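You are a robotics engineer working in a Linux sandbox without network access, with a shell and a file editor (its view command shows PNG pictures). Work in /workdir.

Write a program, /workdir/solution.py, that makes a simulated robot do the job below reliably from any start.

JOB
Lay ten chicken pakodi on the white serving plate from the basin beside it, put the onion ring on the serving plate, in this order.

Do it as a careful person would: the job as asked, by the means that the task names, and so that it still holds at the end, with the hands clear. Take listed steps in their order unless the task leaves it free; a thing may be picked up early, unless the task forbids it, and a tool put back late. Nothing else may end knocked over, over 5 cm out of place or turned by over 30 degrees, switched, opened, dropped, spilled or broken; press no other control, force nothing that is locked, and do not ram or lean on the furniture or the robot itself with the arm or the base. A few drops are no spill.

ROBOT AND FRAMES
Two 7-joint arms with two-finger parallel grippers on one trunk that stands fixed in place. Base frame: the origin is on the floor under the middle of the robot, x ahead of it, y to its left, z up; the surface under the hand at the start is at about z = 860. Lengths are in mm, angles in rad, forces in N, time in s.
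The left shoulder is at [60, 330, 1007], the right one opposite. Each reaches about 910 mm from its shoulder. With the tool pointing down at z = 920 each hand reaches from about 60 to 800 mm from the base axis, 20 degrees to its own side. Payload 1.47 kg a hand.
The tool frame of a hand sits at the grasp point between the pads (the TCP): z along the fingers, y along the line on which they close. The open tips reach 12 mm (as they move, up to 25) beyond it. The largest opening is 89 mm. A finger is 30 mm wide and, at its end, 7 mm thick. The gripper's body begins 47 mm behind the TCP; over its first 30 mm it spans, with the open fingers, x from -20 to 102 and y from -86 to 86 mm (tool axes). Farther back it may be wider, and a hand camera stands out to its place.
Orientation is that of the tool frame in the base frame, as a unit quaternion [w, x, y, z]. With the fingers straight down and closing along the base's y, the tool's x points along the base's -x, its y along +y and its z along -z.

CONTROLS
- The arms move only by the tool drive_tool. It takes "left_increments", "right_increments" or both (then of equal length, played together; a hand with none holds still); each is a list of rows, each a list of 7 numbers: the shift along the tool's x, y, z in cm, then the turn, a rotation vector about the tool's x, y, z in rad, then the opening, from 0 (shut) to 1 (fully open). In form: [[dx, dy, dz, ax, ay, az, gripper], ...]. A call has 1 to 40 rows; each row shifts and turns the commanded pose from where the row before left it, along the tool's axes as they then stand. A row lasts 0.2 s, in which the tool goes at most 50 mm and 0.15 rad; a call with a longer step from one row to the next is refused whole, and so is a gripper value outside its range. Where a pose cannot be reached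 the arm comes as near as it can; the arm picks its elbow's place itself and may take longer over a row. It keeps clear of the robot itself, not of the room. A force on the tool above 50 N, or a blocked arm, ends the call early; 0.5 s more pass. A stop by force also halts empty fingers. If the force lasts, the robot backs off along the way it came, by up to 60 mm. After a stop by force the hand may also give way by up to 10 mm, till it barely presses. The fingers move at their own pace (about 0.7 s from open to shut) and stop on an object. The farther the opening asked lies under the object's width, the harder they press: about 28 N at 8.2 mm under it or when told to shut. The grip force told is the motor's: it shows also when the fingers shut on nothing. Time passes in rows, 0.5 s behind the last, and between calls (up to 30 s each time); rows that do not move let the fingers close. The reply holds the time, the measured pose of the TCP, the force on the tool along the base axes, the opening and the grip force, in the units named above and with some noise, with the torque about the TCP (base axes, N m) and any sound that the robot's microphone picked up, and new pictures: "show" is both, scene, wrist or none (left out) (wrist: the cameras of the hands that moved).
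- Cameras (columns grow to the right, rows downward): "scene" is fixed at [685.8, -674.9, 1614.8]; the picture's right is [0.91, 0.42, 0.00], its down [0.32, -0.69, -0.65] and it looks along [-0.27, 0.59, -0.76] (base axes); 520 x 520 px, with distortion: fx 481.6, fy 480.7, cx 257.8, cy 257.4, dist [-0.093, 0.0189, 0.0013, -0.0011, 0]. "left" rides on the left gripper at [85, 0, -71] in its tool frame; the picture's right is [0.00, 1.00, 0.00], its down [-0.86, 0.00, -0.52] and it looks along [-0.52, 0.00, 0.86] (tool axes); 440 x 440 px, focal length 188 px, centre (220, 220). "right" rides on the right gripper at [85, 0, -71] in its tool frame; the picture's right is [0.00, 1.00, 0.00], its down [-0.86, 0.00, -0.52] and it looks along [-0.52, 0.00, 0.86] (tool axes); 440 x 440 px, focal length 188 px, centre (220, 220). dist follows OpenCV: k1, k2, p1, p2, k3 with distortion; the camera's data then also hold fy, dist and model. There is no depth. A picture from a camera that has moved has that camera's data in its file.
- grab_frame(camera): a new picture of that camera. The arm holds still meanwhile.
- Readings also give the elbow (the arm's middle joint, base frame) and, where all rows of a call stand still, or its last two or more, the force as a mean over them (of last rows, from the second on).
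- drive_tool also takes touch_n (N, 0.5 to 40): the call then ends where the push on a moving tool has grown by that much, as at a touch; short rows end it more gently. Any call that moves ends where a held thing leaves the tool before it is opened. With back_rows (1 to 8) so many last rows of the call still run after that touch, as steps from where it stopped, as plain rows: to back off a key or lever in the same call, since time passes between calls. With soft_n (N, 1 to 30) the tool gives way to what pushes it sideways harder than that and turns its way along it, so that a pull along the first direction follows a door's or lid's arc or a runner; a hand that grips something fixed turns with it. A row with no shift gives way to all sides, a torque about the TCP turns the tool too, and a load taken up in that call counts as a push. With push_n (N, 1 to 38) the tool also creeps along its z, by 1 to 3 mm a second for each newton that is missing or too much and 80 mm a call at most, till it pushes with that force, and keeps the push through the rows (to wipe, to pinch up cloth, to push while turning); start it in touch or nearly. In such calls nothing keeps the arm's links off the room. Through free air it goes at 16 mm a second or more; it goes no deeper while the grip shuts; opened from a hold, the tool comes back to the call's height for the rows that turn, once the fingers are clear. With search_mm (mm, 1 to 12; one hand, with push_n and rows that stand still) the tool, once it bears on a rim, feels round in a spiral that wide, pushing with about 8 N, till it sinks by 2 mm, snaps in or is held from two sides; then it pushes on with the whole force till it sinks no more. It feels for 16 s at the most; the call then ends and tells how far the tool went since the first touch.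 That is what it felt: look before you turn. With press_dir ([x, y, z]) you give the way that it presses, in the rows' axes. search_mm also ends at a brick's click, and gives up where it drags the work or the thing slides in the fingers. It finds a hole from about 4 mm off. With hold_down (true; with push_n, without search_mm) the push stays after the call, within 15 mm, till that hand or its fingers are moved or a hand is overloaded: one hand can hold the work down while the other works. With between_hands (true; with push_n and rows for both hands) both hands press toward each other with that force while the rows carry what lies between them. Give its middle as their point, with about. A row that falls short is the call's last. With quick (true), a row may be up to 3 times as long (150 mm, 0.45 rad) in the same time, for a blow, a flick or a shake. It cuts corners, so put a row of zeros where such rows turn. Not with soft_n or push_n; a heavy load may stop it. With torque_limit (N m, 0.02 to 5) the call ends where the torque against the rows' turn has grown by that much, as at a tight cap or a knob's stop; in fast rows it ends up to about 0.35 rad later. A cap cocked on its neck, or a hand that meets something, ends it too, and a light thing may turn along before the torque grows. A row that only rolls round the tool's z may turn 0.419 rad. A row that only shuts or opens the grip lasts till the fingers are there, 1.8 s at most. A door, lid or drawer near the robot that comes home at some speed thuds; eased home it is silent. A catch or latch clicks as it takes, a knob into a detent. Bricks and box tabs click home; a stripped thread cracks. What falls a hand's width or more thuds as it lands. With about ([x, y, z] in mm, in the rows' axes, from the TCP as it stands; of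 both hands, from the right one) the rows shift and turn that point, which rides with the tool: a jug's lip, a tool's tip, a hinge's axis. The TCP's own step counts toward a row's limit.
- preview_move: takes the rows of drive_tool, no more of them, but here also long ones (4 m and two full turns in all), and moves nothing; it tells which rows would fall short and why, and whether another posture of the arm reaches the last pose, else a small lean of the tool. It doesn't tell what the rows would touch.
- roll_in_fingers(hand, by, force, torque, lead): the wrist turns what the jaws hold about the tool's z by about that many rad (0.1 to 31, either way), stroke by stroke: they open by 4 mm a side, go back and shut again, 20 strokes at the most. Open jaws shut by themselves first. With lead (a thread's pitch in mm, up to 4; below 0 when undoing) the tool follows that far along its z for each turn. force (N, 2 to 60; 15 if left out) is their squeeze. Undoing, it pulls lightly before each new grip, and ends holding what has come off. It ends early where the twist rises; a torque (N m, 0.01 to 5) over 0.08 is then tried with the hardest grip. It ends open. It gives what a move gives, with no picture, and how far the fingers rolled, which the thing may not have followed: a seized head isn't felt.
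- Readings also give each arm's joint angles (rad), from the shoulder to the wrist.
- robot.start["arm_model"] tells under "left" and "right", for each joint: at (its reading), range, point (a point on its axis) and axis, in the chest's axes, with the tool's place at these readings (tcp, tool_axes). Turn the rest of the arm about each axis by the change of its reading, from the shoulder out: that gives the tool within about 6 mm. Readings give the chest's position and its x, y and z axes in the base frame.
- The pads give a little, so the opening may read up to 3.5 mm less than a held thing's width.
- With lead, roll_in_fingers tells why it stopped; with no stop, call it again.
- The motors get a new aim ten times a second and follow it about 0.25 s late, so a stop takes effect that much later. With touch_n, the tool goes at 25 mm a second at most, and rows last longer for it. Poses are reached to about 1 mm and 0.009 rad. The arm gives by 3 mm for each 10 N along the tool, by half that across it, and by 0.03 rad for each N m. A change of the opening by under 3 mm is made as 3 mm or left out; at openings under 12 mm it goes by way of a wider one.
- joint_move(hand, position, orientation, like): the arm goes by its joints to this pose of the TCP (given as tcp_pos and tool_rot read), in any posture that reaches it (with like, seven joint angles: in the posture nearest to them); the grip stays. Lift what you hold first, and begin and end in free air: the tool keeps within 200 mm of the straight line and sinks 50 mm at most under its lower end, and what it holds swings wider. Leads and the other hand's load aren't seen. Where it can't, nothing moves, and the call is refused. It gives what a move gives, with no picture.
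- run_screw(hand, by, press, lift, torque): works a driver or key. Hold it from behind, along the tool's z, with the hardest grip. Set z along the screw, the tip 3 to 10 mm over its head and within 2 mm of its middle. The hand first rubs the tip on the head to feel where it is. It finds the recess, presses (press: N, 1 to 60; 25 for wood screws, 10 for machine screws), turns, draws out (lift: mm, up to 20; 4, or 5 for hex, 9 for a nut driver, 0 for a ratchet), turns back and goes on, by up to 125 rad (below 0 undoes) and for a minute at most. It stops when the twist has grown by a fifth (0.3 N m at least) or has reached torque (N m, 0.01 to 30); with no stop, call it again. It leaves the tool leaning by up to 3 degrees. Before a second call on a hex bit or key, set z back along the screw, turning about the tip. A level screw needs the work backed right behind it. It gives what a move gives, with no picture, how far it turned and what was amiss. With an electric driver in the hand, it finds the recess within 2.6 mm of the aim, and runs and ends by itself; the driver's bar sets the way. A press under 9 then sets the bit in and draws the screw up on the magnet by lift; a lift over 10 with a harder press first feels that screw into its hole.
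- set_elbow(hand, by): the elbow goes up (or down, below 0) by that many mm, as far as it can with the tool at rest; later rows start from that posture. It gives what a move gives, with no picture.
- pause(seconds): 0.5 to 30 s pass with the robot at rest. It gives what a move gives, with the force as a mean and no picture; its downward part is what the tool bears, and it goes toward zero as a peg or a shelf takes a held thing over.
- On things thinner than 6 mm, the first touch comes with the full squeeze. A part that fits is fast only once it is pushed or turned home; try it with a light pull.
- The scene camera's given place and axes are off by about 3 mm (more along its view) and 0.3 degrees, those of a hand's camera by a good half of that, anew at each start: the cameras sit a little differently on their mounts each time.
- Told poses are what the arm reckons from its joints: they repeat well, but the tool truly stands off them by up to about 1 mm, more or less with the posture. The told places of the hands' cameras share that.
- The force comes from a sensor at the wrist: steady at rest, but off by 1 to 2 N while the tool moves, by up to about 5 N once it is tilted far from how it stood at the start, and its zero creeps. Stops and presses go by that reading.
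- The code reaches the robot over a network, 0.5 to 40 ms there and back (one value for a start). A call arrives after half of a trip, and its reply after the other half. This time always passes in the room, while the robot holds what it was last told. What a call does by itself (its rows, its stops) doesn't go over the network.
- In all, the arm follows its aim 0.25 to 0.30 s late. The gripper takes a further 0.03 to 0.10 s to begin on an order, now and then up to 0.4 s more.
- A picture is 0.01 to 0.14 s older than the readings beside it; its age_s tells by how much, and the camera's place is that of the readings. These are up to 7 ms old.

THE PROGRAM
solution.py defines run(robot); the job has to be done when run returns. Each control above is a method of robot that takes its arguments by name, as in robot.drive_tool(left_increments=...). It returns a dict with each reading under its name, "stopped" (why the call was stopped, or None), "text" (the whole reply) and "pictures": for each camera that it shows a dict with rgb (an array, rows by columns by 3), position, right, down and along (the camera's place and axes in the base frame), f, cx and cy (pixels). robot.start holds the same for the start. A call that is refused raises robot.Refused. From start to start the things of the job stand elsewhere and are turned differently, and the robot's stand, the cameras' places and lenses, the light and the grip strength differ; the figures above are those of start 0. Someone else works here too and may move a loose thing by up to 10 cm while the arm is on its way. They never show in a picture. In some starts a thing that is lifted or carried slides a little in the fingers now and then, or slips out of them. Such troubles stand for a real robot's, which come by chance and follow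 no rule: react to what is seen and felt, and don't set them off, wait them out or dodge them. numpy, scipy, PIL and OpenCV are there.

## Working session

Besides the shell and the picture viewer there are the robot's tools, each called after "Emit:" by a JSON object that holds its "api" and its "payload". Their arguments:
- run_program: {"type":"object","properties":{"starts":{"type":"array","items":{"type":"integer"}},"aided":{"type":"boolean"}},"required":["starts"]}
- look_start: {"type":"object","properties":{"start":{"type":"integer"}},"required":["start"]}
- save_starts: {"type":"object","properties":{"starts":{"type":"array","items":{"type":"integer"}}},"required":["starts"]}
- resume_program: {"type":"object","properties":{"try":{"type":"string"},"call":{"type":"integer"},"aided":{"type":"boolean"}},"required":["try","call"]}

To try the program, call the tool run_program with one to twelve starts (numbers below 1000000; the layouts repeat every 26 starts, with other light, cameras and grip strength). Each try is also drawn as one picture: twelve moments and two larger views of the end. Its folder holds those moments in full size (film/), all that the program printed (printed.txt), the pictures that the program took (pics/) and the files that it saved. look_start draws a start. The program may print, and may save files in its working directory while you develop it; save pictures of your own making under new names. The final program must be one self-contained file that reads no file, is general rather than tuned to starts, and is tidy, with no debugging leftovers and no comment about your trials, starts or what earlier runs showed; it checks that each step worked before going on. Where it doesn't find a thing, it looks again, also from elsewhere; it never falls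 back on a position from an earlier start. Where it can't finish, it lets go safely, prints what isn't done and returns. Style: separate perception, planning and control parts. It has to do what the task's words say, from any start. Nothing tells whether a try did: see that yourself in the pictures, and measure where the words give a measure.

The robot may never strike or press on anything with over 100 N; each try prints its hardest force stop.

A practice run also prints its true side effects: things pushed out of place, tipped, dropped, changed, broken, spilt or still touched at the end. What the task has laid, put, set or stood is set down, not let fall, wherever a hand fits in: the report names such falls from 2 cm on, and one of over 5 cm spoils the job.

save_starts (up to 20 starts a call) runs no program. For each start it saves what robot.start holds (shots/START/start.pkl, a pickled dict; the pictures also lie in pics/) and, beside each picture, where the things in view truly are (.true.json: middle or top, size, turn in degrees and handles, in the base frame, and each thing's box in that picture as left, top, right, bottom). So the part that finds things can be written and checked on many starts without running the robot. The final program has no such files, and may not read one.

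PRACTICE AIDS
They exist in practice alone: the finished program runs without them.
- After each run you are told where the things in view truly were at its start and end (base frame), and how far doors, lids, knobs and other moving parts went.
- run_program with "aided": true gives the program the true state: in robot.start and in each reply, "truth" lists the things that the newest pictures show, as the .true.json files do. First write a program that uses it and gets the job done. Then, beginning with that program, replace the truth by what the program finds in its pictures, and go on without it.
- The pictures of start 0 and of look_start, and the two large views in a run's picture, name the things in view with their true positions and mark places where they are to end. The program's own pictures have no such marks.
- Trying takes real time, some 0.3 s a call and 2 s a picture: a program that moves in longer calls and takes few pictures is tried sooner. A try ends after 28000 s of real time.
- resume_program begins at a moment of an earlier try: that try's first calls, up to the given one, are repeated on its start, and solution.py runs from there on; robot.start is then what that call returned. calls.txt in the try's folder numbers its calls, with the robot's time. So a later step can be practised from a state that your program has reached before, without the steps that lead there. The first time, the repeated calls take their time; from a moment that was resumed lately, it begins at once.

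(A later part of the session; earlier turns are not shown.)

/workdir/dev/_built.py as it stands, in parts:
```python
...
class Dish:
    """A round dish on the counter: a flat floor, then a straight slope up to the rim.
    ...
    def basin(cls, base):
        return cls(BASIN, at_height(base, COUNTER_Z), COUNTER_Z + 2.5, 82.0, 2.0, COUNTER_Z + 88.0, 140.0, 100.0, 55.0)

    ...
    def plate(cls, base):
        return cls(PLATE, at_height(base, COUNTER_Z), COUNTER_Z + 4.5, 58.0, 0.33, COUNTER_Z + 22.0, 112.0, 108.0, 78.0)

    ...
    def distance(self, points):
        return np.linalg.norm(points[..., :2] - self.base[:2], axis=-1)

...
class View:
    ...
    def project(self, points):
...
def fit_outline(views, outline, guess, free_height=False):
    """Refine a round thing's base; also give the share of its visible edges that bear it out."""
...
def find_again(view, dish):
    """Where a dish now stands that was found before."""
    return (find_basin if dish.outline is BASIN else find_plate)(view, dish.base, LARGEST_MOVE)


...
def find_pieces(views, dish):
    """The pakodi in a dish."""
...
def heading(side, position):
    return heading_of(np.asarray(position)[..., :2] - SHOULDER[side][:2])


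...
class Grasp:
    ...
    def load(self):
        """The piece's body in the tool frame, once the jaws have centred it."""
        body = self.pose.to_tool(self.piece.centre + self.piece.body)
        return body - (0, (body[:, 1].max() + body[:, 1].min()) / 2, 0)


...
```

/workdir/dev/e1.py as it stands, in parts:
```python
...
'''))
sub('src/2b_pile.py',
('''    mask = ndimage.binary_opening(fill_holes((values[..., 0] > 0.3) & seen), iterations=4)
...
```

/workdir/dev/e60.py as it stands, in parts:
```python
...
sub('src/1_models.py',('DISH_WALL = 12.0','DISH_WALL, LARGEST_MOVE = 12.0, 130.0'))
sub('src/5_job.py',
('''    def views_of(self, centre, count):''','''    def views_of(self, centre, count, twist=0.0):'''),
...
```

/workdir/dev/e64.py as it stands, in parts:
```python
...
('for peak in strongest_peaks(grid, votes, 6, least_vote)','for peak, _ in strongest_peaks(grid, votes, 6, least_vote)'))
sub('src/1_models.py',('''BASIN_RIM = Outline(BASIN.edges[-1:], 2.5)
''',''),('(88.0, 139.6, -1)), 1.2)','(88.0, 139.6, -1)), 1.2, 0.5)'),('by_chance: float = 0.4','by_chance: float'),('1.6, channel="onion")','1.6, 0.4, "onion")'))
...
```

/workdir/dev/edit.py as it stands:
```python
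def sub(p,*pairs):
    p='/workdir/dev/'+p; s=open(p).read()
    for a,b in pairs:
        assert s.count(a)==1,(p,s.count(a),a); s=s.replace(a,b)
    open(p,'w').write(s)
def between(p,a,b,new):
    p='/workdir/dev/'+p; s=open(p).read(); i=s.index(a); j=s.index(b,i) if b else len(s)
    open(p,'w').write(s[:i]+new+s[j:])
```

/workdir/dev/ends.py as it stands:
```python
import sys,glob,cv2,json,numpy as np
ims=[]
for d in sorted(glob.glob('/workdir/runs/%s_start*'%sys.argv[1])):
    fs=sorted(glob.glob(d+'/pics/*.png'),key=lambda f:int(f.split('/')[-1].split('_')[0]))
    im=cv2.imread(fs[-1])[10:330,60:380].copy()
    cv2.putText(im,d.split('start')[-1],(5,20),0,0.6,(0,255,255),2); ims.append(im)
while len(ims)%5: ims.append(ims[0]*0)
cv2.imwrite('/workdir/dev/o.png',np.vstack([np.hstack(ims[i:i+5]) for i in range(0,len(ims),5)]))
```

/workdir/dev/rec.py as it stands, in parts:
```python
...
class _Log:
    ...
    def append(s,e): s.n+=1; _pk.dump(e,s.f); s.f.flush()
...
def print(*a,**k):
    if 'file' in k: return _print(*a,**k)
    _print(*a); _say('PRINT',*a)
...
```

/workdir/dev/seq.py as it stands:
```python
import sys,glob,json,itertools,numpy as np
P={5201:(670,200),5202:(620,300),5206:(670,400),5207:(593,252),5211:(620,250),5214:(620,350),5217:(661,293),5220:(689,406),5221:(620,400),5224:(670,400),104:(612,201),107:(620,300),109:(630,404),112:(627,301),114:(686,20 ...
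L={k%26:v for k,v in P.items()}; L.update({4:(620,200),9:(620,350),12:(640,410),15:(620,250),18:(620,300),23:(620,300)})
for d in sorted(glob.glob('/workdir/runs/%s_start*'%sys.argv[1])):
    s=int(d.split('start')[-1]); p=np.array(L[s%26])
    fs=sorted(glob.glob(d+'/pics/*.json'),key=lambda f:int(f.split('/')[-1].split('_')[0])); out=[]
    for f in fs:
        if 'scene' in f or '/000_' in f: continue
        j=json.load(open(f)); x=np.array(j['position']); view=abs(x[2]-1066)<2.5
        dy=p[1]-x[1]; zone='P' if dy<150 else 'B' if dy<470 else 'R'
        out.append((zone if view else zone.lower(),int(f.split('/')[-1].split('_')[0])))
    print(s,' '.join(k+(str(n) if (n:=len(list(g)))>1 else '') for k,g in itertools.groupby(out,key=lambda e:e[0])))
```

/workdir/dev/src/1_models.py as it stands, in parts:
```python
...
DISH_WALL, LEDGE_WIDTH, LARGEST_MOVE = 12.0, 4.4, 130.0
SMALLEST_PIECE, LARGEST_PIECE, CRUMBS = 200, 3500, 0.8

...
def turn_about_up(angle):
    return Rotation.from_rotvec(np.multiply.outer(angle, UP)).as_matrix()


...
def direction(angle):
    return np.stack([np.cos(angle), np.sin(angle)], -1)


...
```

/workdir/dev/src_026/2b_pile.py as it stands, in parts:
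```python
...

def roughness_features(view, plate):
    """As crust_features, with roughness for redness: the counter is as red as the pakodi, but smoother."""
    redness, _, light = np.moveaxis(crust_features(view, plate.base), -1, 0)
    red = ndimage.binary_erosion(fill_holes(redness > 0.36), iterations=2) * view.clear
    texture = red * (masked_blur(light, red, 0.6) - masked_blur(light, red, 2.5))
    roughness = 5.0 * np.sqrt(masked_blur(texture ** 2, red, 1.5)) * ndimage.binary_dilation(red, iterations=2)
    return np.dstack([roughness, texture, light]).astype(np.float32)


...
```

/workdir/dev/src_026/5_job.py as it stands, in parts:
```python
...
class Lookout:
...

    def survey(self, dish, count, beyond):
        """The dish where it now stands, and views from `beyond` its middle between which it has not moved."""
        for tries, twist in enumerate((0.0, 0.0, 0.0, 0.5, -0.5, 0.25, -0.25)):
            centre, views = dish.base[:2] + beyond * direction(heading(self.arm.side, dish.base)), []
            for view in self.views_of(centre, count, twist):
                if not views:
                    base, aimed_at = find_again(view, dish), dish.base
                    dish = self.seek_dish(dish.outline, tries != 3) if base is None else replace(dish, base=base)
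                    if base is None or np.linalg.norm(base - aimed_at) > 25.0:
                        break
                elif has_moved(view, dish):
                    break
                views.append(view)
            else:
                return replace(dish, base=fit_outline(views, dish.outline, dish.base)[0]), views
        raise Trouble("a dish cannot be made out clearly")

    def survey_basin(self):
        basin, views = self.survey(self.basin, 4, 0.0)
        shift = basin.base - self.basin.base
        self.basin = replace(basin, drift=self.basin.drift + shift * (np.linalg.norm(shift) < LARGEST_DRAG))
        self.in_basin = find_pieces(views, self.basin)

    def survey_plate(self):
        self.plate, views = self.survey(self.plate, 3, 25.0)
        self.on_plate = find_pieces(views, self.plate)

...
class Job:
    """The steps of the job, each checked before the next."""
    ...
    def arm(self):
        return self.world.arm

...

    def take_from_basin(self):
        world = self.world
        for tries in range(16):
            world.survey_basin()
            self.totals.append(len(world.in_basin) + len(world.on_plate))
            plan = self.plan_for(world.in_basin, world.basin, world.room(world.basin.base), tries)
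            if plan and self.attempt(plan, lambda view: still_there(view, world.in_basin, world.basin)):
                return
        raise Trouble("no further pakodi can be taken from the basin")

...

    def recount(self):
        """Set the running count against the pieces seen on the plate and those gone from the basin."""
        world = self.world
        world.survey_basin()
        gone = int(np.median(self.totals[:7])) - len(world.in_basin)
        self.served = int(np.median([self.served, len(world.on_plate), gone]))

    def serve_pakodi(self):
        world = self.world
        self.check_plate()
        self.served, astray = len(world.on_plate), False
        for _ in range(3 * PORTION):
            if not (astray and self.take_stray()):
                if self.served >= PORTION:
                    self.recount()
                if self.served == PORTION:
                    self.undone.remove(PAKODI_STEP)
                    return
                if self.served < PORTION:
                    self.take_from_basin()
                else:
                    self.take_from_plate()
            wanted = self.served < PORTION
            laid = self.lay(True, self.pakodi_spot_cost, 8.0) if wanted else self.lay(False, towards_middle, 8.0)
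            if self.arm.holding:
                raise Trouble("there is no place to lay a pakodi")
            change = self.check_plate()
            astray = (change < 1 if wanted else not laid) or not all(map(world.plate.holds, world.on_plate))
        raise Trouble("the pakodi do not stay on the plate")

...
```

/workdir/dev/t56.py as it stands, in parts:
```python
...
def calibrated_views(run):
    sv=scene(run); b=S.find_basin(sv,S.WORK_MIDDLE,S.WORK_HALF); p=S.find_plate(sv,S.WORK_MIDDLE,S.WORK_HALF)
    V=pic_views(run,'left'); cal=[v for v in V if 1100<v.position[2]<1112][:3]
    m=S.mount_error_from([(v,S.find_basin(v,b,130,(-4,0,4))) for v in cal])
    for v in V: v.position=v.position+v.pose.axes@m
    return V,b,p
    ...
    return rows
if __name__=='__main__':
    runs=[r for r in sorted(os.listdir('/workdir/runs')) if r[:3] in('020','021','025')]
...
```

View /workdir/dev/o.png

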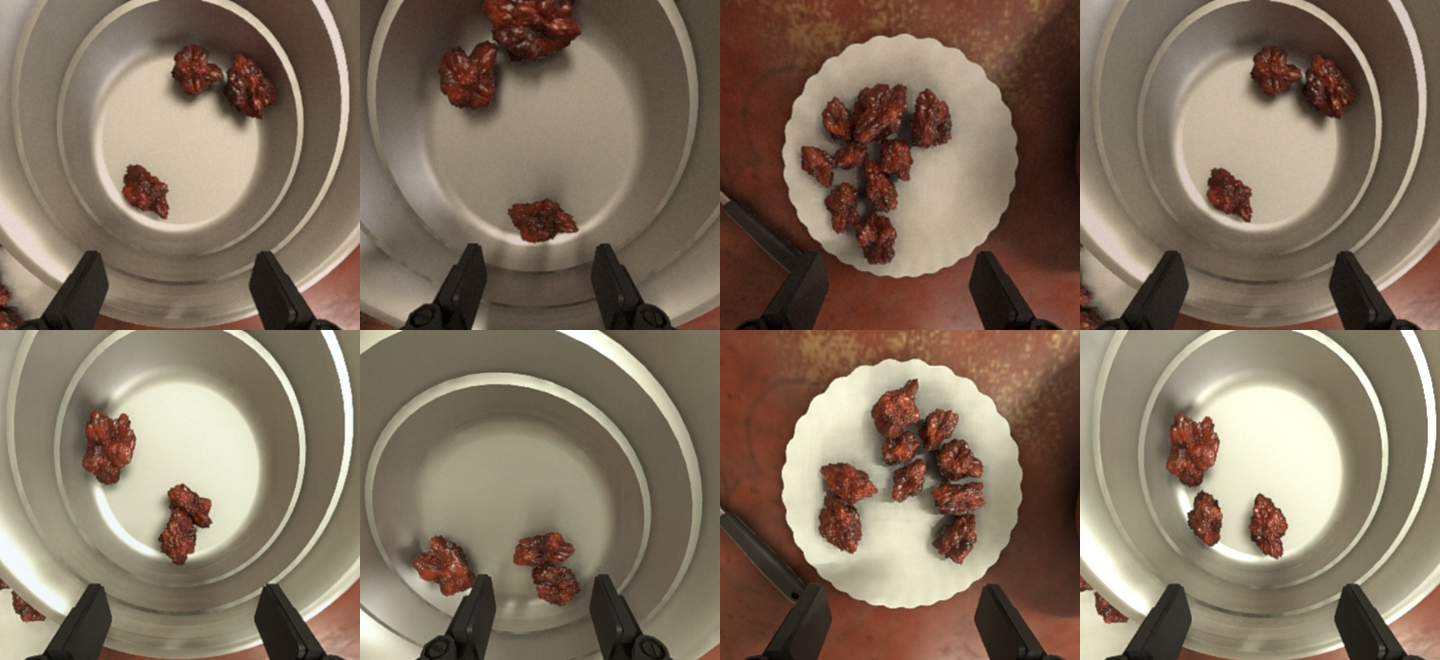

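Emit:
{"api": "run_program", "payload": {"starts": [13000,13002,13004,13006,13007,13009,13012,13014]}}

```text
start 13000: the program ran to its end; ended at 832 s after 535 calls; force stops 0; side effects: none; picture: runs/028_start13000/film.png
truly, at the start (base frame, mm): serving plate middle [612.0, 201.0, 871.0], turned -84.0 degrees; chicken pakodi middle [676.0, -124.0, 877.0], turned 43.0 degrees; chicken pakodi middle [619.0, -43.0, 875.0], turned -157.0 degrees; chicken pakodi middle [567.0, -114.0, 875.0], turned -50.0 degrees; chicken pakodi middle [650.0, -68.0, 876.0], turned 155.0 degrees; chicken pakodi middle [569.0, -48.0, 876.0], turned -117.0 degrees; chicken pakodi middle [621.0, -124.0, 873.0], turned -9.0 degrees; chicken pakodi middle [606.0, -16.0, 885.0], turned -156.0 degrees; chicken pakodi middle [578.0, -148.0, 879.0], turned 1.0 degrees; chicken pakodi middle [654.0, -102.0, 883.0], turned 55.0 degrees; chicken pakodi middle [594.0, -107.0, 875.0], turned 61.0 degrees; chicken pakodi middle [647.0, -157.0, 880.0], turned 21.0 degrees; chicken pakodi middle [673.0, -43.0, 883.0], turned 135.0 degrees; onion ring middle [548.0, -423.0, 887.0], turned -93.0 degrees; pakodi basin middle [619.0, -88.0, 904.0], turned -88.0 degrees; onion slice middle [607.0, -323.0, 882.0], turned -137.0 degrees
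truly, at the end (base frame, mm): serving plate middle [612.0, 201.0, 871.0], turned -84.0 degrees; chicken pakodi middle [663.0, 155.0, 883.0], turned 112.0 degrees; chicken pakodi middle [683.0, 242.0, 888.0], turned -68.0 degrees; chicken pakodi middle [671.0, 215.0, 878.0], turned -52.0 degrees; chicken pakodi middle [555.0, 228.0, 879.0], turned -165.0 degrees; chicken pakodi middle [628.0, 272.0, 882.0], turned -13.0 degrees; chicken pakodi middle [621.0, 232.0, 874.0], turned 52.0 degrees; chicken pakodi middle [588.0, -17.0, 881.0], turned -154.0 degrees; chicken pakodi middle [589.0, 250.0, 878.0], turned -9.0 degrees; chicken pakodi middle [645.0, 189.0, 878.0], turned 55.0 degrees; chicken pakodi middle [655.0, 242.0, 877.0], turned 66.0 degrees; chicken pakodi middle [634.0, -152.0, 877.0], turned 21.0 degrees; chicken pakodi middle [619.0, 142.0, 885.0], turned -116.0 degrees; onion ring middle [594.0, 186.0, 872.0], turned -109.0 degrees; onion slice middle [607.0, -323.0, 882.0], turned -137.0 degrees; onion slice middle [624.0, -406.0, 882.0], turned -5.0 degrees
truly, parts that move: middle table drawer slides from 0 (shut) to 330 (open) mm: 0 at the start, 0 to 0 on the way, 0 at the end; left table drawer slides from 0 (shut) to 330 (open) mm: 0 at the start, 0 to 0 on the way, 0 at the end

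start 13002: the program ran to its end; ended at 747 s after 497 calls; force stops 0; side effects: none; picture: runs/028_start13002/film.png
truly, at the start (base frame, mm): serving plate middle [620.0, 300.0, 871.0], turned -90.0 degrees; chicken pakodi middle [694.0, -11.0, 877.0], turned 44.0 degrees; chicken pakodi middle [635.0, 68.0, 875.0], turned -155.0 degrees; chicken pakodi middle [585.0, -5.0, 875.0], turned -48.0 degrees; chicken pakodi middle [667.0, 43.0, 876.0], turned 157.0 degrees; chicken pakodi middle [585.0, 61.0, 876.0], turned -116.0 degrees; chicken pakodi middle [639.0, -13.0, 873.0], turned -7.0 degrees; chicken pakodi middle [621.0, 95.0, 885.0], turned -155.0 degrees; chicken pakodi middle [597.0, -38.0, 879.0], turned 2.0 degrees; chicken pakodi middle [671.0, 9.0, 883.0], turned 57.0 degrees; chicken pakodi middle [612.0, 3.0, 875.0], turned 63.0 degrees; chicken pakodi middle [665.0, -45.0, 880.0], turned 22.0 degrees; chicken pakodi middle [688.0, 69.0, 883.0], turned 136.0 degrees; onion ring middle [445.0, -315.0, 887.0], turned -94.0 degrees; onion slice middle [506.0, -217.0, 882.0], turned -138.0 degrees; onion slice middle [526.0, -251.0, 882.0], turned -99.0 degrees
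truly, at the end (base frame, mm): serving plate middle [614.0, 305.0, 871.0], turned -89.0 degrees; chicken pakodi middle [586.0, 248.0, 881.0], turned 132.0 degrees; chicken pakodi middle [614.0, 382.0, 883.0], turned -171.0 degrees; chicken pakodi middle [657.0, 272.0, 876.0], turned 30.0 degrees; chicken pakodi middle [630.0, 351.0, 877.0], turned -143.0 degrees; chicken pakodi middle [678.0, 307.0, 879.0], turned -86.0 degrees; chicken pakodi middle [628.0, 293.0, 873.0], turned 9.0 degrees; chicken pakodi middle [621.0, 95.0, 882.0], turned -157.0 degrees; chicken pakodi middle [669.0, 348.0, 883.0], turned 55.0 degrees; chicken pakodi middle [630.0, 245.0, 881.0], turned -151.0 degrees; chicken pakodi middle [643.0, 321.0, 876.0], turned 80.0 degrees; chicken pakodi middle [663.0, -43.0, 877.0], turned 19.0 degrees; chicken pakodi middle [581.0, 339.0, 881.0], turned -118.0 degrees; onion ring middle [570.0, 289.0, 874.0], turned -119.0 degrees; onion slice middle [521.0, -300.0, 882.0], turned -6.0 degrees; small chopping board middle [523.0, -336.0, 870.0], turned -96.0 degrees
truly, parts that move: middle table drawer slides from 0 (shut) to 330 (open) mm: 0 at the start, 0 to 0 on the way, 0 at the end

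start 13004: the program ran to its end; ended at 715 s after 473 calls; force stops 0; side effects: none; picture: runs/028_start13004/film.png
truly, at the start (base frame, mm): serving plate middle [620.0, 200.0, 871.0], turned -90.0 degrees; chicken pakodi middle [612.0, -115.0, 877.0], turned 47.0 degrees; chicken pakodi middle [549.0, -39.0, 875.0], turned -152.0 degrees; chicken pakodi middle [503.0, -114.0, 875.0], turned -45.0 degrees; chicken pakodi middle [582.0, -62.0, 876.0], turned 160.0 degrees; chicken pakodi middle [499.0, -48.0, 876.0], turned -113.0 degrees; chicken pakodi middle [557.0, -120.0, 873.0], turned -4.0 degrees; chicken pakodi middle [534.0, -13.0, 885.0], turned -152.0 degrees; chicken pakodi middle [516.0, -147.0, 879.0], turned 5.0 degrees; chicken pakodi middle [588.0, -96.0, 883.0], turned 60.0 degrees; chicken pakodi middle [529.0, -105.0, 875.0], turned 66.0 degrees; chicken pakodi middle [585.0, -151.0, 880.0], turned 25.0 degrees; chicken pakodi middle [602.0, -35.0, 883.0], turned 139.0 degrees; onion ring middle [415.0, -450.0, 887.0], turned -85.0 degrees; onion slice middle [459.0, -343.0, 882.0], turned -129.0 degrees; onion slice middle [485.0, -374.0, 882.0], turned -89.0 degrees
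truly, at the end (base frame, mm): serving plate middle [623.0, 207.0, 871.0], turned -90.0 degrees; chicken pakodi middle [648.0, 184.0, 878.0], turned 43.0 degrees; chicken pakodi middle [682.0, 179.0, 881.0], turned -121.0 degrees; chicken pakodi middle [646.0, 147.0, 880.0], turned 24.0 degrees; chicken pakodi middle [671.0, 249.0, 881.0], turned -5.0 degrees; chicken pakodi middle [646.0, 224.0, 874.0], turned -40.0 degrees; chicken pakodi middle [570.0, 235.0, 885.0], turned -162.0 degrees; chicken pakodi middle [515.0, -145.0, 879.0], turned 5.0 degrees; chicken pakodi middle [610.0, 260.0, 880.0], turned 170.0 degrees; chicken pakodi middle [644.0, 269.0, 880.0], turned 27.0 degrees; chicken pakodi middle [578.0, -148.0, 877.0], turned 26.0 degrees; chicken pakodi middle [603.0, 134.0, 890.0], turned 168.0 degrees; onion ring middle [591.0, 179.0, 872.0], turned 43.0 degrees; onion slice middle [459.0, -343.0, 882.0], turned -129.0 degrees; onion slice middle [485.0, -373.0, 882.0], turned -89.0 degrees; onion slice middle [488.0, -423.0, 882.0], turned 3.0 degrees
truly, parts that move: middle table drawer slides from 0 (shut) to 330 (open) mm: 0 at the start, 0 to 0 on the way, 0 at the end

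start 13006: the program ran to its end; ended at 679 s after 456 calls; force stops 0; side effects: none; picture: runs/028_start13006/film.png
truly, at the start (base frame, mm): serving plate middle [670.0, 400.0, 871.0], turned -90.0 degrees; chicken pakodi middle [680.0, 82.0, 877.0], turned 41.0 degrees; chicken pakodi middle [625.0, 164.0, 875.0], turned -158.0 degrees; chicken pakodi middle [572.0, 94.0, 875.0], turned -51.0 degrees; chicken pakodi middle [656.0, 138.0, 876.0], turned 154.0 degrees; chicken pakodi middle [575.0, 160.0, 876.0], turned -119.0 degrees; chicken pakodi middle [625.0, 83.0, 873.0], turned -10.0 degrees; chicken pakodi middle [613.0, 191.0, 885.0], turned -158.0 degrees; chicken pakodi middle [582.0, 60.0, 879.0], turned -1.0 degrees; chicken pakodi middle [658.0, 103.0, 883.0], turned 54.0 degrees; chicken pakodi middle [599.0, 101.0, 875.0], turned 59.0 degrees; chicken pakodi middle [650.0, 49.0, 880.0], turned 19.0 degrees; chicken pakodi middle [679.0, 162.0, 883.0], turned 133.0 degrees; onion ring middle [602.0, -245.0, 887.0], turned -83.0 degrees; pakodi basin middle [624.0, 119.0, 904.0], turned -90.0 degrees; onion slice middle [642.0, -136.0, 882.0], turned -126.0 degrees
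truly, at the end (base frame, mm): serving plate middle [672.0, 399.0, 871.0], turned -88.0 degrees; chicken pakodi middle [624.0, 337.0, 886.0], turned 133.0 degrees; chicken pakodi middle [713.0, 354.0, 883.0], turned 67.0 degrees; chicken pakodi middle [694.0, 387.0, 876.0], turned 70.0 degrees; chicken pakodi middle [700.0, 472.0, 884.0], turned -166.0 degrees; chicken pakodi middle [741.0, 408.0, 881.0], turned -161.0 degrees; chicken pakodi middle [743.0, 374.0, 879.0], turned 61.0 degrees; chicken pakodi middle [645.0, 454.0, 884.0], turned -174.0 degrees; chicken pakodi middle [583.0, 64.0, 879.0], turned -3.0 degrees; chicken pakodi middle [695.0, 428.0, 882.0], turned 133.0 degrees; chicken pakodi middle [721.0, 437.0, 878.0], turned -146.0 degrees; chicken pakodi middle [649.0, 52.0, 879.0], turned 20.0 degrees; chicken pakodi middle [667.0, 348.0, 883.0], turned -152.0 degrees; onion ring middle [650.0, 413.0, 872.0], turned -144.0 degrees
truly, parts that move: middle table drawer slides from 0 (shut) to 330 (open) mm: 0 at the start, 0 to 0 on the way, 0 at the end

start 13007: the program ran to its end; ended at 724 s after 469 calls; force stops 0; side effects: none; picture: runs/028_start13007/film.png
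truly, at the start (base frame, mm): serving plate middle [593.0, 252.0, 871.0], turned -85.0 degrees; chicken pakodi middle [637.0, -68.0, 877.0], turned 41.0 degrees; chicken pakodi middle [583.0, 14.0, 875.0], turned -158.0 degrees; chicken pakodi middle [529.0, -56.0, 875.0], turned -51.0 degrees; chicken pakodi middle [613.0, -12.0, 876.0], turned 154.0 degrees; chicken pakodi middle [533.0, 10.0, 876.0], turned -119.0 degrees; chicken pakodi middle [583.0, -67.0, 873.0], turned -10.0 degrees; chicken pakodi middle [571.0, 41.0, 885.0], turned -158.0 degrees; chicken pakodi middle [539.0, -90.0, 879.0], turned -1.0 degrees; chicken pakodi middle [616.0, -46.0, 883.0], turned 54.0 degrees; chicken pakodi middle [556.0, -49.0, 875.0], turned 60.0 degrees; chicken pakodi middle [607.0, -101.0, 880.0], turned 19.0 degrees; chicken pakodi middle [636.0, 12.0, 883.0], turned 133.0 degrees; onion ring middle [429.0, -391.0, 887.0], turned -98.0 degrees; onion slice middle [496.0, -296.0, 882.0], turned -142.0 degrees; onion slice middle [514.0, -332.0, 882.0], turned -102.0 degrees
truly, at the end (base frame, mm): serving plate middle [593.0, 252.0, 871.0], turned -85.0 degrees; chicken pakodi middle [566.0, 295.0, 878.0], turned -173.0 degrees; chicken pakodi middle [529.0, 279.0, 880.0], turned -89.0 degrees; chicken pakodi middle [652.0, 300.0, 882.0], turned 5.0 degrees; chicken pakodi middle [620.0, 234.0, 877.0], turned 122.0 degrees; chicken pakodi middle [597.0, 320.0, 881.0], turned -175.0 degrees; chicken pakodi middle [600.0, 267.0, 874.0], turned 9.0 degrees; chicken pakodi middle [555.0, 33.0, 881.0], turned -141.0 degrees; chicken pakodi middle [645.0, 273.0, 880.0], turned -158.0 degrees; chicken pakodi middle [656.0, 241.0, 882.0], turned -100.0 degrees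; chicken pakodi middle [622.0, 298.0, 876.0], turned 107.0 degrees; chicken pakodi middle [606.0, -97.0, 877.0], turned 23.0 degrees; chicken pakodi middle [617.0, 189.0, 887.0], turned -139.0 degrees; onion ring middle [567.0, 228.0, 872.0], turned -25.0 degrees; onion slice middle [506.0, -381.0, 882.0], turned -9.0 degrees; onion slice middle [496.0, -296.0, 882.0], turned -142.0 degrees
truly, parts that move: middle table drawer slides from 0 (shut) to 330 (open) mm: 0 at the start, 0 to 0 on the way, 0 at the end

start 13009: the program ran to its end; ended at 845 s after 571 calls; force stops 0; side effects: none; picture: runs/028_start13009/film.png
truly, at the start (base frame, mm): serving plate middle [620.0, 350.0, 871.0], turned -90.0 degrees; chicken pakodi middle [606.0, 40.0, 877.0], turned 43.0 degrees; chicken pakodi middle [549.0, 121.0, 875.0], turned -157.0 degrees; chicken pakodi middle [497.0, 49.0, 875.0], turned -49.0 degrees; chicken pakodi middle [580.0, 96.0, 876.0], turned 156.0 degrees; chicken pakodi middle [499.0, 115.0, 876.0], turned -117.0 degrees; chicken pakodi middle [551.0, 40.0, 873.0], turned -8.0 degrees; chicken pakodi middle [536.0, 148.0, 885.0], turned -156.0 degrees; chicken pakodi middle [508.0, 15.0, 879.0], turned 1.0 degrees; chicken pakodi middle [584.0, 62.0, 883.0], turned 55.0 degrees; chicken pakodi middle [524.0, 57.0, 875.0], turned 61.0 degrees; chicken pakodi middle [577.0, 7.0, 880.0], turned 21.0 degrees; chicken pakodi middle [602.0, 121.0, 883.0], turned 135.0 degrees; onion ring middle [549.0, -292.0, 887.0], turned -98.0 degrees; pakodi basin middle [549.0, 76.0, 904.0], turned -88.0 degrees; onion slice middle [616.0, -198.0, 882.0], turned -142.0 degrees
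truly, at the end (base frame, mm): serving plate middle [619.0, 353.0, 871.0], turned -92.0 degrees; chicken pakodi middle [649.0, 318.0, 879.0], turned 27.0 degrees; chicken pakodi middle [631.0, 288.0, 879.0], turned 126.0 degrees; chicken pakodi middle [684.0, 342.0, 879.0], turned -7.0 degrees; chicken pakodi middle [653.0, 410.0, 880.0], turned -174.0 degrees; chicken pakodi middle [685.0, 382.0, 883.0], turned -111.0 degrees; chicken pakodi middle [682.0, 313.0, 879.0], turned 55.0 degrees; chicken pakodi middle [572.0, 375.0, 883.0], turned -98.0 degrees; chicken pakodi middle [612.0, 413.0, 880.0], turned 57.0 degrees; chicken pakodi middle [618.0, 367.0, 879.0], turned 130.0 degrees; chicken pakodi middle [655.0, 360.0, 876.0], turned 102.0 degrees; chicken pakodi middle [573.0, 9.0, 879.0], turned 21.0 degrees; chicken pakodi middle [580.0, 306.0, 884.0], turned -178.0 degrees; onion ring middle [618.0, 338.0, 887.0], turned 34.0 degrees; right table drawer middle [428.0, -320.0, 743.0], slid to 0.0 (shut 0.0, open 330.0); onion slice middle [626.0, -282.0, 882.0], turned -10.0 degrees
truly, parts that move: right table drawer slides from 0 (shut) to 330 (open) mm: 0 at the start, 0 to 0 on the way, 0 at the end; middle table drawer slides from 0 (shut) to 330 (open) mm: 0 at the start, 0 to 0 on the way, 0 at the end

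start 13012: the program ran to its end; ended at 725 s after 479 calls; force stops 0; side effects: none; picture: runs/028_start13012/film.png
truly, at the start (base frame, mm): serving plate middle [644.0, 411.0, 871.0], turned -83.0 degrees; chicken pakodi middle [710.0, 77.0, 877.0], turned 38.0 degrees; chicken pakodi middle [661.0, 163.0, 875.0], turned -162.0 degrees; chicken pakodi middle [603.0, 95.0, 875.0], turned -54.0 degrees; chicken pakodi middle [689.0, 134.0, 876.0], turned 151.0 degrees; chicken pakodi middle [610.0, 161.0, 876.0], turned -122.0 degrees; chicken pakodi middle [656.0, 81.0, 873.0], turned -13.0 degrees; chicken pakodi middle [650.0, 190.0, 885.0], turned -161.0 degrees; chicken pakodi middle [611.0, 61.0, 879.0], turned -4.0 degrees; chicken pakodi middle [690.0, 100.0, 883.0], turned 50.0 degrees; chicken pakodi middle [630.0, 101.0, 875.0], turned 56.0 degrees; chicken pakodi middle [679.0, 46.0, 880.0], turned 16.0 degrees; chicken pakodi middle [714.0, 157.0, 883.0], turned 130.0 degrees; onion ring middle [533.0, -254.0, 887.0], turned -88.0 degrees; onion slice middle [583.0, -150.0, 882.0], turned -132.0 degrees; pakodi basin middle [657.0, 118.0, 904.0], turned -93.0 degrees
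truly, at the end (base frame, mm): serving plate middle [646.0, 409.0, 871.0], turned -82.0 degrees; chicken pakodi middle [662.0, 349.0, 881.0], turned 110.0 degrees; chicken pakodi middle [619.0, 479.0, 882.0], turned -173.0 degrees; chicken pakodi middle [717.0, 389.0, 882.0], turned -29.0 degrees; chicken pakodi middle [629.0, 343.0, 881.0], turned 117.0 degrees; chicken pakodi middle [701.0, 451.0, 882.0], turned -75.0 degrees; chicken pakodi middle [672.0, 385.0, 874.0], turned 16.0 degrees; chicken pakodi middle [647.0, 188.0, 882.0], turned -160.0 degrees; chicken pakodi middle [692.0, 363.0, 882.0], turned -139.0 degrees; chicken pakodi middle [638.0, 425.0, 879.0], turned 175.0 degrees; chicken pakodi middle [691.0, 410.0, 876.0], turned 103.0 degrees; chicken pakodi middle [656.0, 456.0, 879.0], turned -22.0 degrees; chicken pakodi middle [719.0, 150.0, 882.0], turned 140.0 degrees; onion ring middle [610.0, 393.0, 872.0], turned -132.0 degrees; onion slice middle [607.0, -231.0, 882.0], turned 0.0 degrees; small chopping board middle [613.0, -267.0, 870.0], turned -90.0 degrees
truly, parts that move: middle table drawer slides from 0 (shut) to 330 (open) mm: 0 at the start, 0 to 0 on the way, 0 at the end; left table drawer slides from 0 (shut) to 330 (open) mm: 0 at the start, 0 to 0 on the way, 0 at the end

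start 13014: the program ran to its end; ended at 659 s after 469 calls; force stops 0; side effects: none; picture: runs/028_start13014/film.png
truly, at the start (base frame, mm): serving plate middle [620.0, 350.0, 871.0], turned -90.0 degrees; chicken pakodi middle [705.0, 42.0, 877.0], turned 41.0 degrees; chicken pakodi middle [651.0, 125.0, 875.0], turned -159.0 degrees; chicken pakodi middle [597.0, 55.0, 875.0], turned -52.0 degrees; chicken pakodi middle [682.0, 98.0, 876.0], turned 154.0 degrees; chicken pakodi middle [601.0, 121.0, 876.0], turned -119.0 degrees; chicken pakodi middle [651.0, 43.0, 873.0], turned -11.0 degrees; chicken pakodi middle [639.0, 152.0, 885.0], turned -158.0 degrees; chicken pakodi middle [607.0, 20.0, 879.0], turned -1.0 degrees; chicken pakodi middle [684.0, 64.0, 883.0], turned 53.0 degrees; chicken pakodi middle [624.0, 61.0, 875.0], turned 59.0 degrees; chicken pakodi middle [675.0, 9.0, 880.0], turned 19.0 degrees; chicken pakodi middle [705.0, 122.0, 883.0], turned 133.0 degrees; onion ring middle [456.0, -272.0, 887.0], turned -106.0 degrees; onion slice middle [536.0, -188.0, 882.0], turned -150.0 degrees; onion slice middle [549.0, -226.0, 882.0], turned -110.0 degrees
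truly, at the end (base frame, mm): serving plate middle [621.0, 350.0, 871.0], turned -90.0 degrees; chicken pakodi middle [589.0, 403.0, 881.0], turned 11.0 degrees; chicken pakodi middle [646.0, 294.0, 878.0], turned 114.0 degrees; chicken pakodi middle [694.0, 325.0, 883.0], turned -49.0 degrees; chicken pakodi middle [619.0, 375.0, 877.0], turned 74.0 degrees; chicken pakodi middle [685.0, 389.0, 884.0], turned -78.0 degrees; chicken pakodi middle [649.0, 366.0, 874.0], turned -63.0 degrees; chicken pakodi middle [603.0, 283.0, 886.0], turned 163.0 degrees; chicken pakodi middle [608.0, 23.0, 879.0], turned -2.0 degrees; chicken pakodi middle [662.0, 318.0, 879.0], turned 151.0 degrees; chicken pakodi middle [671.0, 349.0, 876.0], turned 99.0 degrees; chicken pakodi middle [676.0, 12.0, 879.0], turned 21.0 degrees; chicken pakodi middle [636.0, 419.0, 888.0], turned -3.0 degrees; onion ring middle [592.0, 337.0, 872.0], turned -6.0 degrees; lemon middle [557.0, -441.0, 908.0]; small chopping board middle [529.0, -309.0, 870.0], turned -108.0 degrees
truly, parts that move: middle table drawer slides from 0 (shut) to 330 (open) mm: 0 at the start, 0 to 0 on the way, 0 at the end
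```

```bash
cd /workdir && python dev/ends.py 028; cat runs/028_*/printed.txt; python dev/seq.py 028 | sed 's/B4 b/b/g; s/p P3/+/g'
```

```text
13000 b3 P3 b b + b b + b b + b b b + b b + b b + b b b + b b b + b b + b b + b3 R5 r p P8
13002 b3 P3 b b b + b + b + + b b + b b + b b b + b b + b b + b b + b b + B4 R5 r p P8
13004 b3 P3 b b + b b + b + b b b + b b + b b b + b + b b + b + b b + b3 R5 r p2 P7
13006 b3 P3 b b + b b b + b + b + b + b b b + b + b b + b b + b b b + B4 r R3 r2 p P8
13007 b3 P3 b b + b + b + b b b + b b + b b + b b + b b b + b b + b + b3 R5 r p2 P7
13009 b3 P3 b b b + b + b b + b b + b + b b b + b b + b + b b + b + B8 b b + + + B4 R4 r R + + + + p P8
13012 b3 P3 b b b b + b + b + b b + b + b b b + b b + b + b b B9 b + b + B4 R5 r p P8
13014 b3 P3 b b + b + b b + b b + b + b b + b + b + b b P18 b + b b + B4 R5 r p P8
```

View /workdir/dev/o.png

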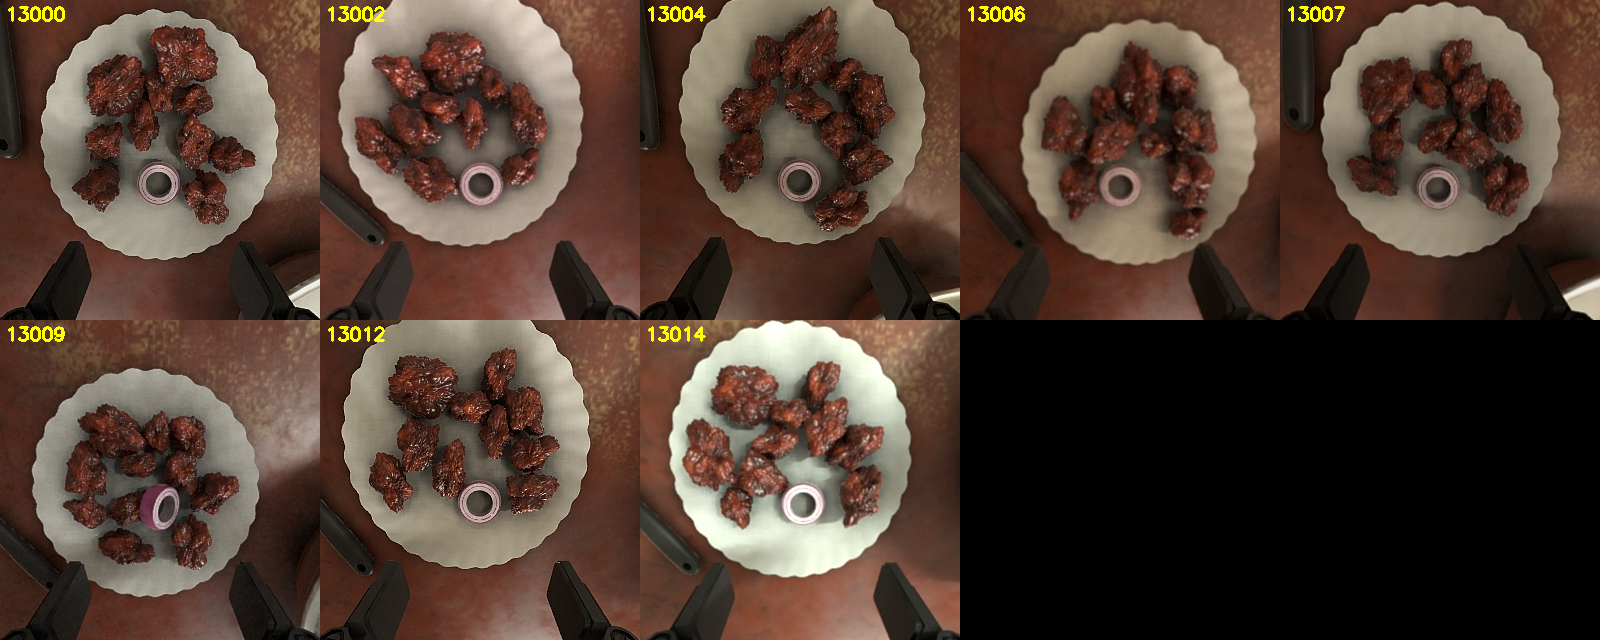

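```bash
cd /workdir/dev && cat > t61.py <<'EOF'
from t56 import *
def surveys(run):
    """Replay the surveys of a run: list of (kind, call, dish, pieces, views)."""
    V,b,p=calibrated_views(run); D={'b':S.Dish.basin(b),'p':S.Dish.plate(p)}; out=[]; i=3
    while i<len(V):
        v=V[i]; step=1
        for k,n,lim in (('b',4,22),('p',3,40)):
            vs=V[i:i+n]
            if len(vs)==n and D[k].distance(v.position)<lim and all(1059<w.position[2]<1074 for w in vs) and all(30<np.linalg.norm((w.position-v.position)[:2])<50 for w in vs[1:]):
                base=S.find_again(v,D[k])
                if base is None: continue
                D[k]=S.replace(D[k],base=S.fit_outline(vs,D[k].outline,base)[0])
                out.append((k,v.call,D[k],S.find_pieces(vs,D[k]),vs)); step=n; break
        i+=step
    return out
if __name__=='__main__':
    R=surveys('028_start13009'); ims=[]
    print(' '.join(f"{k}{c}:{len(P)}({sum(len(p.surface) for p in P)})" for k,c,d,P,vs in R))
    last_p=[r for r in R if r[0]=='p']; last_b=[r for r in R if r[0]=='b']
    for k,c,d,P,vs in [last_b[0],last_b[1],last_p[10],[r for r in last_b if r[1]>last_p[10][1]][0]]:
        im=cv2.resize(vs[0].rgb.astype(np.uint8)[...,::-1],None,fx=1.5,fy=1.5)
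        for p in P: cv2.polylines(im,[cv2.convexHull((vs[0].project(p.surface)*1.5).astype(np.int32))],True,(0,255,0))
        cv2.putText(im,f'{k}{c} n={len(P)}',(150,30),0,0.6,(0,255,255),2); ims.append(im[10:410,130:530])
    cv2.imwrite('o.png',np.hstack(ims))
EOF
python t61.py
```

```text
p15:0(0) b21:12(13991) b43:12(13926) b60:12(13970) p85:1(566) b92:11(13463) p115:2(1178) b122:10(12889) b139:10(12883) p166:3(2800) b173:9(11429) b190:9(11359) p212:4(3618) b218:8(10574) p240:5(4740) b246:7(9380) b262:7(9363) b278:7(9478) p300:6(5618) b306:6(8543) b322:7(8101) p343:6(7034) b349:5(6865) p373:7(8352) b379:4(5826) b395:4(5680) p416:8(10207) b422:3(3998) p443:9(11192) b449:3(2901) b457:2(2973) b473:2(2763) p496:12(13868) p506:12(13874) p523:10(12859) b529:1(1238) p559:11(13002) p570:10(12942) p581:10(12997) p592:11(12968) p604:10(12568) p612:12(12852)
```

View /workdir/dev/o.png

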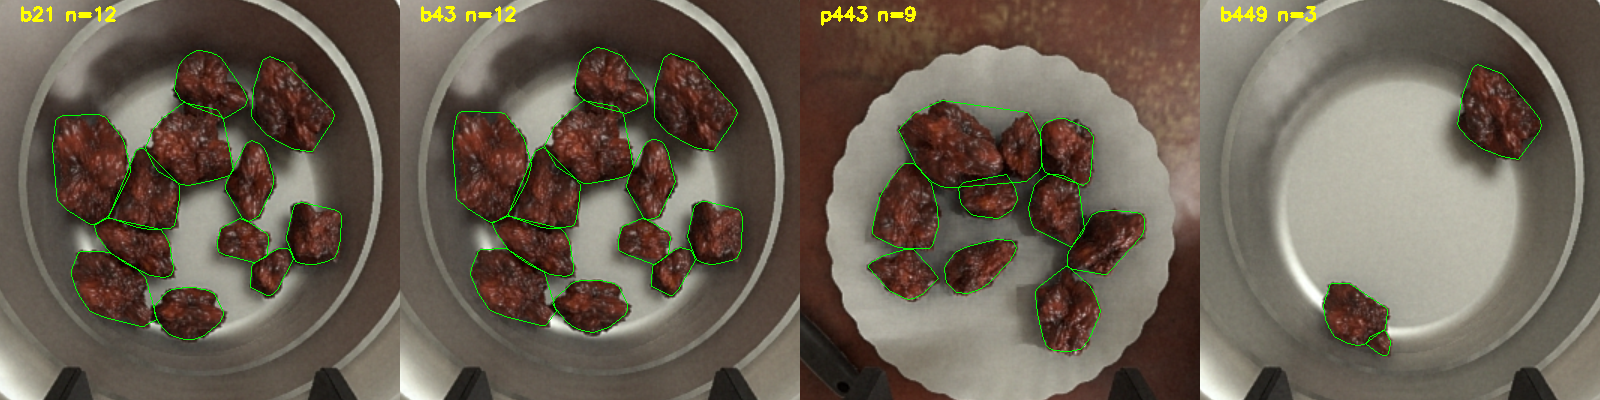

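```bash
cd /workdir/dev && cat > t62.py <<'EOF'
from t61 import *
def work(run):
    return run,[(k,c,[(len(p.surface),*p.centre,p.surface[:,2].max()) for p in P],vs[0].position) for k,c,d,P,vs in surveys(run)]
if __name__=='__main__':
    runs=[r for r in sorted(os.listdir('/workdir/runs')) if r[:3] in('020','021','025','027','028') and r!='025_start7823']
    with Pool(2) as P: R=dict(P.map(work,runs,1))
    pickle.dump(R,open('counts.pkl','wb'))
EOF
nohup python t62.py > t62.out 2>&1 &
sleep 560; cat t62.out; ls -la counts.pkl
```

```text
ls: cannot access 'counts.pkl': No such file or directory
```

```bash
cd /workdir/dev && for i in $(seq 56); do [ -f counts.pkl ] && break; sleep 10; done; cat t62.out; cat > t63.py <<'EOF'
import pickle,numpy as np,collections as C
R=pickle.load(open('counts.pkl','rb'))
for least in (200,300,350,400,450):
    eb=C.defaultdict(C.Counter); ep=C.defaultdict(C.Counter); N=C.Counter(); ends=[]
    for run,Sv in R.items():
        r=0; area=0; tot=[]; lastp=0; pend=None
        for k,c,P,pos in Sv:
            n=sum(p[0]>least for p in P); a=sum(p[0] for p in P)
            if k=='p':
                if r>=10: continue
                pend=(n,a)
            else:
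                if pend:
                    n_p,a_p=pend; r+=int(np.clip((a_p-area)/300,-1,1)); area=a_p; lastp=n_p; pend=None
                    ep['10' if r==10 else '7-9' if r>6 else '<7'][n_p-r]+=1
                eb['2' if r==10 else '3-5' if r>6 else '6+'][n-(12-r)]+=1; tot.append(n+lastp)
                if r==10: break
        N[int(np.median(tot[:7]))]+=1; ends.append(r)
    print(least,'N',dict(N),'ends',dict(C.Counter(ends)));print('  basin',{k:dict(sorted(v.items())) for k,v in eb.items()});print('  plate',{k:dict(sorted(v.items())) for k,v in ep.items()})
EOF
python t63.py
```

```text
200 N {12: 46} ends {10: 46}
  basin {'6+': {-2: 1, -1: 18, 0: 620, 1: 14}, '3-5': {-1: 14, 0: 237, 1: 10}, '2': {0: 44, 1: 2}}
  plate {'<7': {-1: 4, 0: 317, 1: 2}, '7-9': {-1: 7, 0: 124, 1: 9, 3: 1}, '10': {-2: 2, -1: 4, 0: 28, 1: 10, 2: 2}}
300 N {12: 46} ends {10: 46}
  basin {'6+': {-2: 1, -1: 18, 0: 630, 1: 4}, '3-5': {-1: 14, 0: 241, 1: 6}, '2': {0: 46}}
  plate {'<7': {-1: 4, 0: 319}, '7-9': {-2: 3, -1: 5, 0: 128, 1: 4, 2: 1}, '10': {-2: 2, -1: 5, 0: 30, 1: 7, 2: 2}}
350 N {12: 46} ends {10: 46}
  basin {'6+': {-2: 1, -1: 18, 0: 632, 1: 2}, '3-5': {-1: 14, 0: 241, 1: 6}, '2': {0: 46}}
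  plate {'<7': {-1: 4, 0: 319}, '7-9': {-2: 3, -1: 5, 0: 129, 1: 3, 2: 1}, '10': {-2: 2, -1: 5, 0: 31, 1: 6, 2: 2}}
400 N {12: 46} ends {10: 46}
  basin {'6+': {-2: 1, -1: 19, 0: 632, 1: 1}, '3-5': {-1: 14, 0: 241, 1: 6}, '2': {0: 46}}
  plate {'<7': {-1: 4, 0: 319}, '7-9': {-2: 3, -1: 6, 0: 129, 1: 2, 2: 1}, '10': {-2: 2, -1: 5, 0: 32, 1: 6, 2: 1}}
450 N {12: 45, 11: 1} ends {10: 46}
  basin {'6+': {-2: 2, -1: 21, 0: 629, 1: 1}, '3-5': {-1: 14, 0: 241, 1: 6}, '2': {0: 46}}
  plate {'<7': {-2: 1, -1: 4, 0: 318}, '7-9': {-2: 3, -1: 9, 0: 126, 1: 2, 2: 1}, '10': {-2: 2, -1: 6, 0: 31, 1: 6, 2: 1}}
```

```bash
cd /workdir/dev && cp -r src src_027 && cat > e65.py <<'EOF'
from edit import *
sub('src/1_models.py',('SMALLEST_PIECE, LARGEST_PIECE, CRUMBS = 200, 3500, 0.8','SMALLEST_PIECE, LARGEST_KNOB, LARGEST_PIECE, CRUMBS = 200, 380, 3500, 0.8'))
sub('src/2b_pile.py',('''def roughness_features(''','''def count_of(pieces):
    """How many pakodi these are; a knob that stands out from one is not another."""
    return sum(len(piece.surface) > LARGEST_KNOB for piece in pieces)


def roughness_features('''))
sub('src/5_job.py',
('''    def survey(self, dish, count, beyond):
        """The dish where it now stands, and views from `beyond` its middle between which it has not moved."""
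''','''    def survey(self, dish, count, offset):
        """The dish where it now stands, and views between which it has not moved.

        The views are from `offset` (away from the shoulder, and aside) off its middle.
        """
'''),
('''            centre, views = dish.base[:2] + beyond * direction(heading(self.arm.side, dish.base)), []
''','''            centre, views = dish.base + turn_about_up(heading(self.arm.side, dish.base))[:, :2] @ offset, []
'''),
('''    def survey_basin(self):
        basin, views = self.survey(self.basin, 4, 0.0)''','''    def survey_basin(self, aside=0.0):
        basin, views = self.survey(self.basin, 4, (0.0, aside))'''),
('''    def survey_plate(self):
        self.plate, views = self.survey(self.plate, 3, 25.0)''','''    def survey_plate(self, aside=0.0):
        self.plate, views = self.survey(self.plate, 3, (25.0, aside))'''),
('''    def take_from_basin(self):
        world = self.world
        for tries in range(16):
            world.survey_basin()
            self.totals.append(len(world.in_basin) + len(world.on_plate))
''','''    def check_basin(self, aside=0.0):
        """Survey the basin; tell how many of the pieces that were seen at first are not in it."""
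        world = self.world
        world.survey_basin(aside)
        self.totals.append(count_of(world.in_basin + world.on_plate))
        return int(np.median(self.totals[:7])) - count_of(world.in_basin)

    def take_from_basin(self):
        world = self.world
        for tries in range(16):
            self.check_basin()
'''),
('self.served, astray = len(world.on_plate), False','self.served, astray = count_of(world.on_plate), False'))
between('src/5_job.py','    def recount(self):','    def serve_pakodi(','''    def recount(self):
        """Correct the running count if repeated looks at both dishes speak against it; a single look may err."""
        gone, seen = [], []
        for aside in (0.0, 25.0, -25.0):
            gone.append(self.check_basin(aside))
            if gone[-1] == self.served:
                return
        for aside in (-25.0, 25.0, 0.0):
            self.world.survey_plate(aside)
            seen.append(count_of(self.world.on_plate))
        self.served = int(np.median([self.served, np.median(seen), np.median(gone)]))

''')
EOF
python e65.py && cat > inject3.py <<'EOF'


_check, _done = Job.check_plate, []


def check_plate(self):
    change = _check(self)
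    if self.served == 4 and not _done:
        _done.append(1)
        wrong = 1 if self.world.plate.base[1] > 325 else -1
        self.served += wrong
        print("INJECT miscount", wrong)
    return change


Job.check_plate = check_plate
EOF
sh build.sh dev/inject3.py; awk 'length>120' src/*.py
```

```text
(no output)
```

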